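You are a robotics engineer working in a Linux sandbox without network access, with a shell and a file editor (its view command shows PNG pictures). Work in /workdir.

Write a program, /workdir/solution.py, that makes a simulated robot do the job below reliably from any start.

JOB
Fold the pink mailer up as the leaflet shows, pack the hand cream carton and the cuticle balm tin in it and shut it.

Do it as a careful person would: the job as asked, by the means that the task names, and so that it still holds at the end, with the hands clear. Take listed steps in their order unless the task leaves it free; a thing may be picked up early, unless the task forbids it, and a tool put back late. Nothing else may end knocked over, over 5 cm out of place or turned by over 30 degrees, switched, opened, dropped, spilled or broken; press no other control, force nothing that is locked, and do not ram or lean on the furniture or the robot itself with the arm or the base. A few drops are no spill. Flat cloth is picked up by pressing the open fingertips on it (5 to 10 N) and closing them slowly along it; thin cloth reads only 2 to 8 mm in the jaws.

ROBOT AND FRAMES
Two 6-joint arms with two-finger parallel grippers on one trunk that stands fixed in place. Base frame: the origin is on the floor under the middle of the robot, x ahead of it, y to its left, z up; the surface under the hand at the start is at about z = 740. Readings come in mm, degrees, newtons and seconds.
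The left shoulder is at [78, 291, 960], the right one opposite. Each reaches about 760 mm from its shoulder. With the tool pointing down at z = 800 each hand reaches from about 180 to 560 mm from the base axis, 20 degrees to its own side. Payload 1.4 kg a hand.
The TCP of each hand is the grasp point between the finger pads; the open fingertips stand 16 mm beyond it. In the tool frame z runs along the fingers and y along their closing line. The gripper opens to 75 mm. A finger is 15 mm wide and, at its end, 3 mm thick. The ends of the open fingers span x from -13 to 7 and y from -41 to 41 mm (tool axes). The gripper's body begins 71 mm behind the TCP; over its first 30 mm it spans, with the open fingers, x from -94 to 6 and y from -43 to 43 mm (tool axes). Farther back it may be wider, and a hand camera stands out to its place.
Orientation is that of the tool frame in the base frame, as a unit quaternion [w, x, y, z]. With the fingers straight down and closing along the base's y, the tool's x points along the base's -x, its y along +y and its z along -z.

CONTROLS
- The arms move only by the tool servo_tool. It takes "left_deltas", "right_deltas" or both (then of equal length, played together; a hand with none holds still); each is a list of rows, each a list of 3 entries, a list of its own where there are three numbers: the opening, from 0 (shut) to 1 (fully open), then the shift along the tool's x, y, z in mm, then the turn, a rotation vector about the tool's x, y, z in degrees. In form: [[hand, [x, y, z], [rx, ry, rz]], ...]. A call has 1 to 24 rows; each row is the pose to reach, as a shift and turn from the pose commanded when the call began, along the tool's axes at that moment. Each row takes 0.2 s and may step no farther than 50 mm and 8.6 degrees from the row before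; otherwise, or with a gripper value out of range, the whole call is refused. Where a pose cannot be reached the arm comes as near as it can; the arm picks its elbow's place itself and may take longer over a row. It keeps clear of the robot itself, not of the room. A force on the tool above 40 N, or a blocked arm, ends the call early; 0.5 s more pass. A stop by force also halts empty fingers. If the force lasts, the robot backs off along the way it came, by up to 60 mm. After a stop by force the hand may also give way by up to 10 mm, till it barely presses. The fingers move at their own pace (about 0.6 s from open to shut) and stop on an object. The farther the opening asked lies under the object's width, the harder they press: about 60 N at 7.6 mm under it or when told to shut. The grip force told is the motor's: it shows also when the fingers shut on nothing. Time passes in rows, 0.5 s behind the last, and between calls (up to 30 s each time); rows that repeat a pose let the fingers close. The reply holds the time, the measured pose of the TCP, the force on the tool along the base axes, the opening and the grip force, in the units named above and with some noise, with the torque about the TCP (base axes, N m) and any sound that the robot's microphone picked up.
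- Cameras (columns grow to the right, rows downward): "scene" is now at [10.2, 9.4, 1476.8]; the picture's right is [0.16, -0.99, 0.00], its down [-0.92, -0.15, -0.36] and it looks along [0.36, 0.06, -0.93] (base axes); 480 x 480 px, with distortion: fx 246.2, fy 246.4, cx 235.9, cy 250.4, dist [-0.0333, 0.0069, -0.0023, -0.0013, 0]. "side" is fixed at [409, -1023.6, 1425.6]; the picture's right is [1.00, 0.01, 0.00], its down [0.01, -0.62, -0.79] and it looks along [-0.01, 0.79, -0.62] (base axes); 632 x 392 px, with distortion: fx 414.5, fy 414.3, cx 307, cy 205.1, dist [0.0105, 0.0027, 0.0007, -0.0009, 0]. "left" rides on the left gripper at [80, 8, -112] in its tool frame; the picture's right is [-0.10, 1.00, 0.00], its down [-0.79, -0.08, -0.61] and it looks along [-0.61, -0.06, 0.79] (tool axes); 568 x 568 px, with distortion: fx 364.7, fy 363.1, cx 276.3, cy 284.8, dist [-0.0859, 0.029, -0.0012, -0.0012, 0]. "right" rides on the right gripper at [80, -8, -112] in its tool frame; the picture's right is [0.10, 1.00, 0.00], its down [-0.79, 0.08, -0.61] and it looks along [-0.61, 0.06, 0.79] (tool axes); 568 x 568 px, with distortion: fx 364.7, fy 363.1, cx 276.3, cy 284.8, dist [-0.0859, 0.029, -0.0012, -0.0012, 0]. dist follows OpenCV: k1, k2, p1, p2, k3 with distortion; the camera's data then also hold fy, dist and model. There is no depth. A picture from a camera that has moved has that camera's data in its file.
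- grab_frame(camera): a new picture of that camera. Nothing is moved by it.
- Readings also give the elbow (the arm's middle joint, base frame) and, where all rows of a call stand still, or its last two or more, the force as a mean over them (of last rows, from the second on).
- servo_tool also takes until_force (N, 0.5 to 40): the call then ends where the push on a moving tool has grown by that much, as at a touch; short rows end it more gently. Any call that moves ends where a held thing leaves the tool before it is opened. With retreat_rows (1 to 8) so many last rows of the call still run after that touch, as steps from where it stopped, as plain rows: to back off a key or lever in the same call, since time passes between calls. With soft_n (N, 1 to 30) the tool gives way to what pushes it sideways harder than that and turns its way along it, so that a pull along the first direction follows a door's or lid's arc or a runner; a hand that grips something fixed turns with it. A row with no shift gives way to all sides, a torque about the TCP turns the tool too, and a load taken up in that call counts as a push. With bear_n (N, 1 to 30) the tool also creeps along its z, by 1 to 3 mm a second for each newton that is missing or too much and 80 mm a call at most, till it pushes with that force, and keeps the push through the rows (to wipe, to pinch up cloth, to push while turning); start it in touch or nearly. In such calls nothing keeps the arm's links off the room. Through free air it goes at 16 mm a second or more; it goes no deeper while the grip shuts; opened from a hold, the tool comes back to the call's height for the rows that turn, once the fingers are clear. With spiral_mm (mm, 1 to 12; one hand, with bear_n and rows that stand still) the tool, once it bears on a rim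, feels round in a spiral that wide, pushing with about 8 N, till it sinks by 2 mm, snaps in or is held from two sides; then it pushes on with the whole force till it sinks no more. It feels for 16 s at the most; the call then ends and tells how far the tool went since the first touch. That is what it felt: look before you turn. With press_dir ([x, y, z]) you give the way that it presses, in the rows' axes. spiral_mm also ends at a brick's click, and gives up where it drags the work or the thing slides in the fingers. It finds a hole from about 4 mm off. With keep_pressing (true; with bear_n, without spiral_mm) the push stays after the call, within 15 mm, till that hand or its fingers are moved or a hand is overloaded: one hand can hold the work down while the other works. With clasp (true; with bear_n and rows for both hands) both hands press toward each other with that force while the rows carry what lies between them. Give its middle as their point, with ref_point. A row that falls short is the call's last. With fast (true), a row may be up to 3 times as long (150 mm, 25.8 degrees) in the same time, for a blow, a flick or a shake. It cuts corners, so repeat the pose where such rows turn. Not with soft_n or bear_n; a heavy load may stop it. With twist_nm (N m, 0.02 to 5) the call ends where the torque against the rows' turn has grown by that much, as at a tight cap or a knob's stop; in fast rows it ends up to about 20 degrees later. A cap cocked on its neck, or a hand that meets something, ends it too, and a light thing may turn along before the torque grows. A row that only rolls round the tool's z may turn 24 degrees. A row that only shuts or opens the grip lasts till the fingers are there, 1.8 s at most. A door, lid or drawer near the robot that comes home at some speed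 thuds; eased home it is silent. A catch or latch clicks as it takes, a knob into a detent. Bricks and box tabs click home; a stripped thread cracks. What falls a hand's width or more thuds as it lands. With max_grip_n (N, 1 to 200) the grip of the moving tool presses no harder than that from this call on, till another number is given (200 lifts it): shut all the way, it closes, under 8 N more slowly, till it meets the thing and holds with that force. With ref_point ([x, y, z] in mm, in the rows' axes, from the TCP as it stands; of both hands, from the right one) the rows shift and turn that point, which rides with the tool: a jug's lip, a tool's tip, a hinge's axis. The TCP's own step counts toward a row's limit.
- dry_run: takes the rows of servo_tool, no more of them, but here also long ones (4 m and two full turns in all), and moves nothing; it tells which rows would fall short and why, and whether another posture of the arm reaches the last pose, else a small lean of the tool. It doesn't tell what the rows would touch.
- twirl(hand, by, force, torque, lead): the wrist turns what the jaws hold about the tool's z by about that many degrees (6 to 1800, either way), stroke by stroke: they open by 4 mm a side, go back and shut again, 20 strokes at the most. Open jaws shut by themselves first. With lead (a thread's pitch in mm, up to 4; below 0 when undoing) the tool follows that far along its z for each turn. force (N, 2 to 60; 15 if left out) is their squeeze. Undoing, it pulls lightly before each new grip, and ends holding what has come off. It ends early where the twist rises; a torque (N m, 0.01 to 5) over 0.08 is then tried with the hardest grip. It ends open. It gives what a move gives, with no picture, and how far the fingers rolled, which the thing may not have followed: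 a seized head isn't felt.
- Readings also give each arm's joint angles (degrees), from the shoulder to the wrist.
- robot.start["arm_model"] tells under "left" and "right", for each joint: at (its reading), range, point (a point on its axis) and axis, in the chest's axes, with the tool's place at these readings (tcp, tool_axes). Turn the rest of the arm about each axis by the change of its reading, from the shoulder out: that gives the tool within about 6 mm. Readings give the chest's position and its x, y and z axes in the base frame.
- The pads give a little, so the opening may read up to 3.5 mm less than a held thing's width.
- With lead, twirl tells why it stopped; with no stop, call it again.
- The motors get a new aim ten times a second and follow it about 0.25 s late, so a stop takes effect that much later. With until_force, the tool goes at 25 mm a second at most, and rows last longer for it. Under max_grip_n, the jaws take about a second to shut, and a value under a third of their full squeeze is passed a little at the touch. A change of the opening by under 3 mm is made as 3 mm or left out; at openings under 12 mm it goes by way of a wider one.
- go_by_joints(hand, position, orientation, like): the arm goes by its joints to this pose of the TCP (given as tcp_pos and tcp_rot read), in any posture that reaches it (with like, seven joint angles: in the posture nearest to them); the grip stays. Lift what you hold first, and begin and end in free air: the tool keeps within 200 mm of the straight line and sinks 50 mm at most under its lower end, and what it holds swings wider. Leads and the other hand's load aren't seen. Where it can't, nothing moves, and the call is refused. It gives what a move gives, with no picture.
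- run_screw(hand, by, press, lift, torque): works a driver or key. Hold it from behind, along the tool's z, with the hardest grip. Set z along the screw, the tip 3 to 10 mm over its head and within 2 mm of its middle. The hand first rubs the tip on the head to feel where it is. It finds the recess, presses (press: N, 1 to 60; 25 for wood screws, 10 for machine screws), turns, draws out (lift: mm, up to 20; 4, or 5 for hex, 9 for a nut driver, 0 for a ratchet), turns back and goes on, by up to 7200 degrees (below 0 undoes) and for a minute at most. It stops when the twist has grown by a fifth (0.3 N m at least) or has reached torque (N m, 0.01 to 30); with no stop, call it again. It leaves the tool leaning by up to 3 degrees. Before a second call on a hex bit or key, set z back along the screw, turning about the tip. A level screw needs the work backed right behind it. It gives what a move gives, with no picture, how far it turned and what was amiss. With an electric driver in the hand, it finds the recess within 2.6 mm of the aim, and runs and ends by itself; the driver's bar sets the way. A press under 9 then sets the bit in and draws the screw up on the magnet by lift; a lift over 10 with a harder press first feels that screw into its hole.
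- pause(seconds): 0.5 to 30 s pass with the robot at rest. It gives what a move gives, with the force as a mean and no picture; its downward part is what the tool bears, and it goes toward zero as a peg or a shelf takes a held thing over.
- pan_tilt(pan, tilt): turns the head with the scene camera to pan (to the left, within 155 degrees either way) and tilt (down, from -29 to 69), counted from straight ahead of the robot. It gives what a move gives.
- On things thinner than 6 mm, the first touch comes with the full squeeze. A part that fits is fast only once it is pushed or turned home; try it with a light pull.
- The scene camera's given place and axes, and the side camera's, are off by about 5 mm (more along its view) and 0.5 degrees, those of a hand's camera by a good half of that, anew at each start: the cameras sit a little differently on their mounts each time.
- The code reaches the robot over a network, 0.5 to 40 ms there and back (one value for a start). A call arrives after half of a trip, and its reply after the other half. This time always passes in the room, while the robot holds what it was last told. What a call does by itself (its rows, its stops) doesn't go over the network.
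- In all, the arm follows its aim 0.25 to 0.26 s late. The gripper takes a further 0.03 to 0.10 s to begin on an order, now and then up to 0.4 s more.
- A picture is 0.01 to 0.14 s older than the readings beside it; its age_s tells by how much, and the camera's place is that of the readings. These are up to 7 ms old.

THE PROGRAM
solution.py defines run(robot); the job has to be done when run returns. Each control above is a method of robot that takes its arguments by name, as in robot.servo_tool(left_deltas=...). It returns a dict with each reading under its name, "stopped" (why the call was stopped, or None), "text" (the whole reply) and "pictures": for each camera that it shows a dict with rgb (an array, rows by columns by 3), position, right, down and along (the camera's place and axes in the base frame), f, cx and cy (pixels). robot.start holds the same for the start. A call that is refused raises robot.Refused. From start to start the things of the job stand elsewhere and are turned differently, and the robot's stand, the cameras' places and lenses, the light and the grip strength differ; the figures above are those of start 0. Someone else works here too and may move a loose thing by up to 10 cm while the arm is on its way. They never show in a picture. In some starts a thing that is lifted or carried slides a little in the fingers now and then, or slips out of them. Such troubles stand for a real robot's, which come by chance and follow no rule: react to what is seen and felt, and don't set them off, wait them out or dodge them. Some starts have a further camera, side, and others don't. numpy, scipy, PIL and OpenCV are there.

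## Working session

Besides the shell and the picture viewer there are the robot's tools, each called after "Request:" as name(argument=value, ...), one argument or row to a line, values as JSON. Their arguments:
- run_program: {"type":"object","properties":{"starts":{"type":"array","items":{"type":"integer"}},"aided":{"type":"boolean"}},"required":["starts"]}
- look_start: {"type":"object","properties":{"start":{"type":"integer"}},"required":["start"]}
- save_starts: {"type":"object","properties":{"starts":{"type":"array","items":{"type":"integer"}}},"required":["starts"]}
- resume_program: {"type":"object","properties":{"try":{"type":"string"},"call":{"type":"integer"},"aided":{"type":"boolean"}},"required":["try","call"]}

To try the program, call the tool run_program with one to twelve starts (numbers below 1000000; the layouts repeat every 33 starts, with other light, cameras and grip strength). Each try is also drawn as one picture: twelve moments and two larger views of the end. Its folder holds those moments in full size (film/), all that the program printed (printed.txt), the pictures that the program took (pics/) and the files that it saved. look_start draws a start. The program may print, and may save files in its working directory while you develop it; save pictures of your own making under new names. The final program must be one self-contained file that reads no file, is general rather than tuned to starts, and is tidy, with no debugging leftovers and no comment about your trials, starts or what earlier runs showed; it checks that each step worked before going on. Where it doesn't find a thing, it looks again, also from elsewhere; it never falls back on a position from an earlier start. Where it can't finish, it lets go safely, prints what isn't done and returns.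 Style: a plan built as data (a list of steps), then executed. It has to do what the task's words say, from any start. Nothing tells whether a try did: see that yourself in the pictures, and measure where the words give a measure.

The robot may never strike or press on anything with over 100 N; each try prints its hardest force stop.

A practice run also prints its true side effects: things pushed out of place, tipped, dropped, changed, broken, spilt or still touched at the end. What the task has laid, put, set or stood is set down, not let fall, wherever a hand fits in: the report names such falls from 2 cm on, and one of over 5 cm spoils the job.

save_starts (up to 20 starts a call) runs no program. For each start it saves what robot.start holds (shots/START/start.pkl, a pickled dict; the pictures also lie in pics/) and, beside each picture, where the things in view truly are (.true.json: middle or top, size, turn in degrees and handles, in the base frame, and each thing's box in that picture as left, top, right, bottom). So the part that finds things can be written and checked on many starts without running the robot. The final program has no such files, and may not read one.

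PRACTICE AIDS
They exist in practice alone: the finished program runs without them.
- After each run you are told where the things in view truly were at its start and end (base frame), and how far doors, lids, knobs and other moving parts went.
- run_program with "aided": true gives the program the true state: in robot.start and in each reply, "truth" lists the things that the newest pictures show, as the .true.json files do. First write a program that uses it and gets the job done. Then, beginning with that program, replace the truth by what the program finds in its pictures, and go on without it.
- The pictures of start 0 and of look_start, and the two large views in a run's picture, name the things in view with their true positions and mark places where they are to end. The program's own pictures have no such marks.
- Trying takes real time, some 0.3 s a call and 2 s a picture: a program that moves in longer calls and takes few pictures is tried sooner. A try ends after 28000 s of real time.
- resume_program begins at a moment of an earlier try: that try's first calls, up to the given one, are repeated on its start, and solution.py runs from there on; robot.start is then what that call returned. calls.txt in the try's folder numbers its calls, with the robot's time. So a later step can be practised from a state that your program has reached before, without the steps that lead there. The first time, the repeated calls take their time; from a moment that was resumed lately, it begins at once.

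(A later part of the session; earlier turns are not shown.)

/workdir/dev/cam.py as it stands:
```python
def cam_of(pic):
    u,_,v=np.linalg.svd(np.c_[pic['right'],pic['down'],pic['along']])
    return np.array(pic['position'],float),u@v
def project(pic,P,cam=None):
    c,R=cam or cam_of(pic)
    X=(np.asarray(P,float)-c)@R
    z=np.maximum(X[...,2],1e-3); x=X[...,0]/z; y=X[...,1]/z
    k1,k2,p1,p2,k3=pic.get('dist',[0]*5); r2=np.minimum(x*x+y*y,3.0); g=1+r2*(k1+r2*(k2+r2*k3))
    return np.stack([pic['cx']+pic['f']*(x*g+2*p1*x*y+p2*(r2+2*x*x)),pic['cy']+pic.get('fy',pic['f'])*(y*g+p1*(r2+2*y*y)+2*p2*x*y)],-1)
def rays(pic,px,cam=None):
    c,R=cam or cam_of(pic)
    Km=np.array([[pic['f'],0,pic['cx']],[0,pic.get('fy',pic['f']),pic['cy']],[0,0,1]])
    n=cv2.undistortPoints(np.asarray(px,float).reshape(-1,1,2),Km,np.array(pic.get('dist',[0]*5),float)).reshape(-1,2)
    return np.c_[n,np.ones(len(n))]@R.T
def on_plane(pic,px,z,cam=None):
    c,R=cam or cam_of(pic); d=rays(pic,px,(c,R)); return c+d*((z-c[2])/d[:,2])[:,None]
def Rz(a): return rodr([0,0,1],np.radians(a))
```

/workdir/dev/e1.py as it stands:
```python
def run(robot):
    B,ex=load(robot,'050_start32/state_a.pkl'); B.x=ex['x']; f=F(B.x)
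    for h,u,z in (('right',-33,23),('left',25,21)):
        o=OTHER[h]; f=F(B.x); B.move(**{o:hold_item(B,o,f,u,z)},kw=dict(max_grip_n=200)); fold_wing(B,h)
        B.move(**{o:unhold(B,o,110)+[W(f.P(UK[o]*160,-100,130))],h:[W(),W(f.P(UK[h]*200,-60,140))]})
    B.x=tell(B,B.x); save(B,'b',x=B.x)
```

```bash
cd /workdir; ls; ls dev; wc -l dev/*.py; cat go.sh mk.sh
```

```text
dev
fake.py
go.sh
mk.sh
mont.py
ov.py
ov0.png
ov1.png
ov2.png
pics
runs
shots
solution.py
start0
v.png
act.py
arm.py
avg.png
avg2.png
base.py
cal1.pkl
cal18.pkl
cal32.pkl
cam.py
dbg.py
e1.py
flat.py
kin.py
model.py
mot.py
mot0.py
mot1.py
pnp.pkl
t1.py
t2.py
t3.py
t4.py
t5.py
t6.py
t7.py
util.py
  186 dev/act.py
   57 dev/arm.py
   17 dev/base.py
   17 dev/cam.py
   62 dev/dbg.py
    6 dev/e1.py
   38 dev/flat.py
   27 dev/kin.py
   87 dev/model.py
   91 dev/mot.py
   17 dev/mot0.py
   73 dev/mot1.py
   11 dev/t1.py
   30 dev/t2.py
   21 dev/t3.py
   12 dev/t4.py
   12 dev/t5.py
   20 dev/t6.py
    9 dev/t7.py
   13 dev/util.py
  806 total
#!/bin/bash
cd /workdir; ./mk.sh dev/e1.py && python3 fake.py "$@" 2>&1 | grep 'Error\|Unreach\|~~ \|##\|fake ok\|SAVED\|line .*, in [a-z_]*$' | grep -v 'in <module>\|in move\|\^\^' | tail -n 25
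#!/bin/bash
cd /workdir; cat dev/base.py dev/kin.py dev/cam.py dev/flat.py dev/arm.py dev/mot.py dev/model.py dev/dbg.py dev/act.py "$@" > solution.py; python3 -c "import ast;ast.parse(open('solution.py').read())"
```

```bash
cd /workdir; cat dev/base.py dev/kin.py dev/cam.py dev/flat.py dev/arm.py dev/mot.py
```

```text
import numpy as np, cv2, pickle, re
from scipy.spatial.transform import Rotation as Rot
np.set_printoptions(precision=1,suppress=True,linewidth=160)
def unit(v):
    v=np.asarray(v,float); return v/np.linalg.norm(v)
def q2R(q): return Rot.from_quat([q[1],q[2],q[3],q[0]]).as_matrix()
def R2q(R):
    x,y,z,w=Rot.from_matrix(R).as_quat(); return [float(w),float(x),float(y),float(z)]
def frame(z,x):
    z=unit(z); x=np.asarray(x,float); x=unit(x-z*(x@z)); return np.c_[x,np.cross(z,x),z]
def pose(r,h): return np.array(r[h+'_tcp_pos']),q2R(r[h+'_tcp_rot'])
CAM_ALONG=unit([-0.61,0,0.79]); CAM_DOWN=unit([-0.79,0,-0.61]); CAM_AT=np.array([80,0,-112.])
def cam_pose(at,look,down):
    """tool pose with the camera at `at` looking to `look`"""
    a=unit(np.array(look,float)-at)
    R=frame(a,down)@frame(CAM_ALONG,CAM_DOWN).T
    return np.array(at,float)-R@CAM_AT,R
JI=[0,1,3,4,5,6]
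def rodr(a,t):
    K=np.array([[0,-a[2],a[1]],[a[2],0,-a[0]],[-a[1],a[0],0]]); return np.eye(3)+np.sin(t)*K+(1-np.cos(t))*K@K
class Kin:
    def __init__(s,start,h):
        m=start['arm_model'][h]; c=np.array(start['chest position']); A=np.array(start['chest axes']).T
        s.at=np.array(m['at'])[JI]; s.rng=np.array(m['range'])[JI]
        s.pt=np.array(m['point'])[JI]@A.T+c; s.ax=np.array([unit(a) for a in np.array(m['axis'])[JI]])@A.T
        s.tcp=A@np.array(m['tcp'])+c; u,_,v=np.linalg.svd(A@np.array(m['tool_axes']).T); s.R=u@v
    def fk(s,q,full=False):
        R=np.eye(3); t=np.zeros(3); P=[];X=[]
        for i in range(6):
            P.append(R@s.pt[i]+t); X.append(R@s.ax[i])
            Q=rodr(s.ax[i],np.radians(q[i]-s.at[i])); t=t+R@(s.pt[i]-Q@s.pt[i]); R=R@Q
        if full: return R@s.tcp+t,R@s.R,np.array(P),np.array(X)
        return R@s.tcp+t,R@s.R
    def ik(s,p,R,q0,margin=0,it=40):
        q=np.array(q0,float)
        for _ in range(it):
            p1,R1,P,X=s.fk(q,True)
            e=np.r_[p-p1,150*Rot.from_matrix(R@R1.T).as_rotvec()]
            if np.linalg.norm(e)<0.05: break
            J=np.r_[np.cross(X,p1-P).T,150*X.T]
            d=np.degrees(np.linalg.solve(J.T@J+30*np.eye(6),J.T@e)); d*=min(1,25/np.abs(d).max())
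            q=np.clip(q+d,s.rng[:,0]+margin,s.rng[:,1]-margin)
        return q,np.linalg.norm(e)
    def clip(s,q,margin=.5): return np.clip(q,s.rng[:,0]+margin,s.rng[:,1]-margin)
def cam_of(pic):
    u,_,v=np.linalg.svd(np.c_[pic['right'],pic['down'],pic['along']])
    return np.array(pic['position'],float),u@v
def project(pic,P,cam=None):
    c,R=cam or cam_of(pic)
    X=(np.asarray(P,float)-c)@R
    z=np.maximum(X[...,2],1e-3); x=X[...,0]/z; y=X[...,1]/z
    k1,k2,p1,p2,k3=pic.get('dist',[0]*5); r2=np.minimum(x*x+y*y,3.0); g=1+r2*(k1+r2*(k2+r2*k3))
    return np.stack([pic['cx']+pic['f']*(x*g+2*p1*x*y+p2*(r2+2*x*x)),pic['cy']+pic.get('fy',pic['f'])*(y*g+p1*(r2+2*y*y)+2*p2*x*y)],-1)
def rays(pic,px,cam=None):
    c,R=cam or cam_of(pic)
    Km=np.array([[pic['f'],0,pic['cx']],[0,pic.get('fy',pic['f']),pic['cy']],[0,0,1]])
    n=cv2.undistortPoints(np.asarray(px,float).reshape(-1,1,2),Km,np.array(pic.get('dist',[0]*5),float)).reshape(-1,2)
    return np.c_[n,np.ones(len(n))]@R.T
def on_plane(pic,px,z,cam=None):
    c,R=cam or cam_of(pic); d=rays(pic,px,(c,R)); return c+d*((z-c[2])/d[:,2])[:,None]
def Rz(a): return rodr([0,0,1],np.radians(a))
def arc(cx,cy,r,a0,a1,n=6): return [(cx+r*np.cos(a),cy+r*np.sin(a)) for a in np.radians(np.linspace(a0,a1,n))]
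HALF=arc(0,-119,10,90,0,5)+[(90,-119),(90,-117),(118,-115.3),(142,-101.7),(142,-63.5),(138.5,-60),(138.5,-58),(156.3,-58),(156.3,-54),(223,-51.5),(223,51.5),(156.3,54),(156.3,58),(138.5,58),(138.5,60),(142,63.5),(142,101.7),(118,115.3),(90,117),(90,122.5),(100,126.2),(114.2,137),(125.7,151.2),(136,169.5),(136,203),(82.7,220.8),(82.7,227.5),(78,229)]+arc(58,265,20,0,90)+[(0,285)]
SLOTS=[[(su*84.5,v0),(su*84.5,v0+24),(su*88.5,v0+24),(su*88.5,v0)][::su] for su in (1,-1) for v0 in (-41,17)]
def edge_samples(loops,step=4,trim=2):
    P=[];N=[]
    for L in loops:
        L=np.array(L,float)
        for a,b in zip(L,np.roll(L,-1,0)):
            l=np.linalg.norm(b-a)
            if l<2*trim+1: continue
            t=(b-a)/l
            for s in np.linspace(trim,l-trim,max(1,int((l-2*trim)/step)+1)): P.append(a+t*s); N.append([t[1],-t[0]])
    return np.array(P),np.array(N)
def outline(): return HALF[:-1]+[(-u,v) for u,v in HALF[::-1][1:-1]]
def pinkness(rgb):
    f=rgb.astype(np.float32); return (f[...,0]+f[...,2]-2*f[...,1])/(f.sum(-1)+150)
def sample(img,px): return cv2.remap(img,px[...,0].astype(np.float32),px[...,1].astype(np.float32),cv2.INTER_LINEAR,borderValue=np.nan)
def find_edges(pic,S,V,cam,P,N,reach):
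    a=project(pic,P,cam); n=project(pic,P+N,cam)-a
    t=project(pic,P+np.cross([0,0,1],N),cam)-a; t/=np.linalg.norm(t,axis=1)[:,None]+1e-9
    m=np.c_[t[:,1],-t[:,0]]; m*=np.sign((m*n).sum(1))[:,None]
    s=np.arange(-reach-2,reach+2.1,.5); px=a[:,None]+m[:,None]*s[None,:,None]
    prof=sample(S,px); val=sample(V,px)
    g=np.nan_to_num(prof[:,:-6]-prof[:,6:]); g=g*(np.nan_to_num(val[:,6:])>.35*np.nan_to_num(val[:,:-6]))
    k=np.clip(g.argmax(1),1,g.shape[1]-2); i=np.arange(len(k)); g0,g1,g2=g[i,k-1],g[i,k],g[i,k+1]
    off=s[k+3]+.5*np.clip(.5*(g0-g2)/np.minimum(g0-2*g1+g2,-1e-6),-1,1)
    ok=(g1>.035)&(((P-cam[0])@cam[1])[:,2]>30)
    return a+m*off[:,None],m,ok
def refine_cam(pic,cam,P,N,reaches=(30,20,12,6,3,3)):
    S=cv2.GaussianBlur(pinkness(pic['rgb']),(0,0),.8); V=pic['rgb'].astype(np.float32).mean(-1)
    for reach in reaches:
        e,m,ok=find_edges(pic,S,V,cam,P,N,reach)
        for _ in range(4):
            def res(x): return ((project(pic,P[ok],(cam[0]+x[:3],Rot.from_rotvec(x[3:]/300).as_matrix()@cam[1]))-e[ok])*m[ok]).sum(1)
            r=res(np.zeros(6)); J=np.array([(res(d*.01)-r)/.01 for d in np.eye(6)]).T
            w=1/(1+(r/(reach/5))**2); H=J.T@(J*w[:,None]); x=-np.linalg.solve(H+np.eye(6)*reach**2*.01,J.T@(w*r))
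            cam=(cam[0]+x[:3],Rot.from_rotvec(x[3:]/300).as_matrix()@cam[1])
    return cam,int((np.abs(r)<1.2).sum()),int(ok.sum()),np.median(np.abs(r)),H
TABLE=740.
TIP=np.array([0,0,16.])
FRICTION=np.array([.24,.8,.5,.35,.42,.42]); BIAS=np.array([0,0,-.1,0,0,0])
def rv2R(v): 
    n=np.linalg.norm(v); return rodr(v/n,n) if n>1e-12 else np.eye(3)
def R2rv(R): return Rot.from_matrix(R).as_rotvec()
def skew(a): return np.array([[0,-a[2],a[1]],[a[2],0,-a[0]],[-a[1],a[0],0]])
# calibration vector: joint offsets, sag per Nm, play, base shift, base tilt, camera shift, camera turn
CAL_MEAN=np.r_[np.zeros(6),0,.04,.06,.27,.27,0,.12,.05,.05,.22,.15,.05,0,0,0,0,-.5,0,np.zeros(6)]
CAL_SIGMA=np.r_[.8,.6,.6,1.5,1.5,1.5, 1e-3,.03,.05,.15,.15,1e-3, .07,.05,.05,.15,.15,.15, 1.5,1.5,1.5,.3,.7,.05, 3.5,2.5,4,.3,.3,.3]
class Arm(Kin):
    def __init__(s,start,h):
        super().__init__(start,h); s.h=h; s.cal=CAL_MEAN.copy(); s.side=1 if h=='left' else -1
    def gravity(s,p,R,P,X):
        C=np.array([(P[1]+P[2])/2,(P[2]+P[3])/2,P[4],P[5],p+R@[-40,0,-90]]); m=np.array([1.3,1.0,.45,.4,.7]); g=np.zeros(6)
        for j in range(1,6):
            d=m[j-1:]@(C[j-1:]-P[j]); g[j]=9.81e-3*(d[0]*X[j,1]-d[1]*X[j,0])
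        return g
    def true_fk(s,q,full=False,lag=0):
        g=s.gravity(*s.fk(q,True)); c=s.cal; t=np.tanh(g/.1); t[0]=-lag
        p,R,P,X=s.fk(q+c[:6]+c[6:12]*g+c[12:18]*t,True); B=rv2R(np.radians(c[21:24])); o=s.pt[0]
        p=B@(p-o)+o+c[18:21]
        if full: return p,B@R,(P-o)@B.T+o+c[18:21],X@B.T,g,t
        return p,B@R
    def true_ik(s,p,R,q0,margin=0):
        q,e=s.ik(p,R,q0)
        for _ in range(2):
            p0,R0=s.fk(q); p1,R1=s.true_fk(q); R2=R@R1.T@R0
            q,e=s.ik(p+p0-p1,R2,q,margin)
        return q,e
    def joints(s,r):
        return s.ik(*pose(r,s.h),np.array(r[s.h+'_joint angles'])[JI],margin=-5)[0]
    def mount(s,r,pic):
        p,R=pose(r,s.h); c,C=cam_of(pic); return R.T@(c-p),R.T@C
    def camera(s,q,mount,jac=False):
        p,R,P,X,g,t=s.true_fk(q[:6],True,q[6]); c=p+R@(mount[0]+s.cal[24:27]); C=R@rv2R(np.radians(s.cal[27:30]))@mount[1]
        if not jac: return c,C
        k=np.pi/180; Jq=np.r_[np.cross(X,c-P).T,300*X.T]*k; Z=np.zeros((3,3))
        return c,C,np.c_[Jq,Jq*g,Jq*t,np.r_[np.eye(3),Z],np.r_[-skew(c-s.pt[0]),300*np.eye(3)]*k,np.r_[R,Z],np.r_[Z,300*k*R]]
def calibrate(arms,views,poses,pose_sigma=(20,20,5)):
    """views: (hand,q,mount,camera pose in the blank's frame,information,index of the blank's pose); poses: [x,y,yaw] each"""
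    names=list(arms); n=len(CAL_MEAN); poses=np.array(poses,float); p0=poses.copy(); N=2*n+poses.size
    for it in range(5):
        A=np.diag(1/np.r_[CAL_SIGMA,CAL_SIGMA,np.tile(pose_sigma,len(poses))]**2)
        b=-A@np.r_[arms[names[0]].cal-CAL_MEAN,arms[names[1]].cal-CAL_MEAN,(poses-p0).ravel()]; errs=[]
        for h,q,mount,cam,H,k in views:
            a=arms[h]; c,C,Jc=a.camera(q,mount,True); Q=Rz(poses[k,2]); cm=Q@cam[0]+[*poses[k,:2],TABLE]; Cm=Q@cam[1]
            e=np.r_[c-cm,300*R2rv(C@Cm.T)]; J=np.zeros((6,N)); i=names.index(h)*n; J[:,i:i+n]=Jc
            i=2*n+3*k; J[0,i]=J[1,i+1]=-1; J[:,i+2]=-np.r_[np.cross([0,0,1],Q@cam[0]),0,0,300]*np.pi/180
            Q6=np.kron(np.eye(2),Q); Jq=Jc[:,:6]*[.1,.05,.05,.1,.15,.15]
            W=np.linalg.inv(Q6@np.linalg.inv(H+1e-3*np.eye(6))@Q6.T*2+Jq@Jq.T+np.eye(6)*.1)
            W=W/(1+(e@W@e/20 if it>1 else 0)); A+=J.T@W@J; b-=J.T@W@e
            t=-mount[1].T@(mount[0]-TIP); errs.append(np.r_[c+C@t-cm-Cm@t,np.degrees(e[3:]/300)])
        x=np.linalg.solve(A,b)
        for i,h in enumerate(names): arms[h].cal=arms[h].cal+x[i*n:i*n+n]
        poses+=x[2*n:].reshape(-1,3)
    return poses,np.array(errs)
HANDS=('left','right'); OTHER={'left':'right','right':'left'}
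KP=np.array([80,80,80,10,10,10.])
class Unreachable(Exception): pass
def slerp(R0,R1,f): return R0@rv2R(f*R2rv(R0.T@R1))
def W(p=None,R=None,w=None,f=None,n=1): return dict(p=p,R=R,w=w,f=f,n=n)
def wrench(f): return np.r_[f,np.zeros(6-len(f))].astype(float)
class Bot:
    clicks=0
    def __init__(s,robot):
        s.rb=robot; s.r=dict(robot.start); s.arm={h:Arm(robot.start,h) for h in HANDS}; s.calls=0
        s.cmd={h:pose(s.r,h) for h in HANDS}; s.w={h:min(75,s.r[h+'_gripper_width']) for h in HANDS}; s.f={h:np.zeros(6) for h in HANDS}
        s.qd={h:s.q(h) for h in HANDS}; s.qc=dict(s.qd); s.qf=dict(s.qd); s.dir={h:np.zeros(6) for h in HANDS}; s.goal={h:s.tip(h) for h in HANDS}
    def call(s,name,**kw):
        r=getattr(s.rb,name)(**kw); s.calls+=1; s.r.update(r); s.clicks+=r['text'].count('click'); return r
    def q(s,h): return s.arm[h].joints(s.r)
    def q7(s,h):
        q=s.q(h); return np.r_[q,np.clip((s.qc[h]-q)[0]/.15,-1,1)]
    def tip(s,h):
        q=s.q7(h); p,R=s.arm[h].true_fk(q[:6],lag=q[6]); return p+R@TIP,R
    def force(s,h):
        q=s.q(h); J=s.jac(h,q); return np.linalg.lstsq(J.T,KP*np.radians(s.qc[h]-q-BIAS),rcond=None)[0]
    def jac(s,h,q):
        p,R,P,X=s.arm[h].fk(q,True); return np.r_[np.cross(X,p+R@TIP-P).T/1000,X.T]
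    def solve(s,h,p,R,q0=None):
        return s.arm[h].true_ik(np.asarray(p,float)-R@TIP,R,s.qd[h] if q0 is None else q0,1.5)
    def jump(s,h,p,R):
        q,e=s.solve(h,p,R)
        if e>1:
            q0=np.array([0,50,60,70,90,0.]); q,e=s.solve(h,p,R,q0)
        if e>1: raise Unreachable(('jump',h,p,q,e))
        c=s.arm[h].fk(q); like=np.zeros(7); like[JI]=q
        s.call('go_by_joints',hand=h,position=c[0].tolist(),orientation=R2q(c[1]),like=like.tolist())
        s.cmd[h]=c; s.qd[h]=s.qc[h]=s.qf[h]=q; s.dir[h]=np.zeros(6); s.goal[h]=(np.array(p,float),R); s.f[h]=np.zeros(6)
    def move(s,step=30,kw={},**ways):
        Q={h:[] for h in ways}
        for k in range(max(map(len,ways.values()))):
            legs={}; n=1
            for h,L in ways.items():
                a=(*s.goal[h],s.w[h],s.f[h]); w=L[k] if k<len(L) else W()
                b=(a[0] if w['p'] is None else np.array(w['p'],float),a[1] if w['R'] is None else w['R'],a[2] if w['w'] is None else w['w'],a[3] if w['f'] is None else wrench(w['f']))
                legs[h]=a,b; df=np.abs(b[3]-a[3])
                n=max(n,w['n'],int(np.ceil(max(np.linalg.norm(b[0]-a[0])/step,np.degrees(np.linalg.norm(R2rv(a[1].T@b[1])))/min(6,step/3))+np.linalg.norm(df[:3])/5-1e-6)))
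            for h,(a,b) in legs.items():
                for t in np.arange(1,n+1)/n:
                    p,w,f=[a[i]+(b[i]-a[i])*t for i in (0,2,3)]; R=slerp(a[1],b[1],t)
                    q,e=s.solve(h,p,R)
                    if e>1: raise Unreachable((h,p,q,e))
                    qf=q+np.degrees(s.jac(h,q).T@f/KP)
                    s.dir[h]=np.clip(s.dir[h]+(qf-s.qf[h])/.25,-1,1); s.qd[h]=q; s.qf[h]=qf; s.goal[h]=(p,R); s.w[h]=w; s.f[h]=f
                    Q[h].append((s.arm[h].clip(qf+BIAS+(FRICTION+[.12,0,0,0,0,0])*s.dir[h]),w))
        return s.send(Q,**kw)
    def split(s,Q):
        out={h:[] for h in Q}; last={h:s.qc[h] for h in Q}
        for rows in zip(*Q.values()):
            ends=[(s.arm[h].fk(last[h]),s.arm[h].fk(q)) for h,(q,_) in zip(Q,rows)]
            n=1+int(max(max(np.linalg.norm(a[0]-b[0])/46,np.degrees(np.linalg.norm(R2rv(a[1].T@b[1])))/8) for a,b in ends))
            for h,(q,w) in zip(Q,rows):
                out[h]+=[(last[h]+(q-last[h])*k/n,w) for k in range(1,n+1)]; last[h]=q
        return out
    def send(s,Q,**kw):
        while True:
            Q=s.split(Q); n=min(24,len(next(iter(Q.values())))); args={}
            if not n: return
            for h in Q:
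                p0,R0=s.cmd[h]; args[h+'_deltas']=[]
                for q,w in Q[h][:n]:
                    p,R=s.cmd[h]=s.arm[h].fk(q); s.qc[h]=q
                    args[h+'_deltas'].append([float(np.clip(w/75,0,1)),(R0.T@(p-p0)).tolist(),np.degrees(R2rv(R0.T@R)).tolist()])
            r=s.call('servo_tool',**args,**kw)
            odd=[l for l in r['text'].split('\n') if not l.startswith(('t:','left_','right_','chest','head','left joints','right joints','stops so'))]
            if odd or r['stopped']: print('  !!',s.calls,odd)
            if r['stopped']:
                Q={h:Q.get(h) or [(s.qc[h],s.w[h])]*len(next(iter(Q.values()))) for h in HANDS}
                for h in Q: s.cmd[h]=pose(s.r,h); s.qc[h]=s.q(h)
                if 'left the tool' not in r['stopped']:
                    for h in Q: s.qd[h]=s.qf[h]=s.q(h); s.goal[h]=s.tip(h); s.f[h]=np.zeros(6)
                    return r['stopped']
                n=max(0,int(re.search(r'in row (\d+)',r['text']).group(1))-1)
            Q={h:rows[n:] for h,rows in Q.items()}
    def settle(s,*hands,tol=1.2,tries=4):
        for _ in range(tries):
            Q={}
            for h in hands:
                if np.linalg.norm(s.tip(h)[0]-s.goal[h][0])<tol: continue
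                q=s.q7(h); e=s.qd[h]-q[:6]; e[0]+=q[6]*s.arm[h].cal[12]; lag=s.qc[h]-q[:6]-BIAS
                new=np.where(e*lag>0,np.maximum(np.abs(lag),.7*FRICTION)*np.sign(e),.8*FRICTION*np.sign(e))+q[:6]+e+BIAS
                big=np.abs(e)>[.08,.1,.12,.2,.2,.4]
                s.dir[h]=np.where(big,np.sign(e),s.dir[h]); Q[h]=[(np.where(big,new,s.qc[h]),s.w[h])]
            if not Q: return
            s.send(Q)
    def grab(s,cam): return s.call('grab_frame',camera=cam)['pictures'][cam]
```

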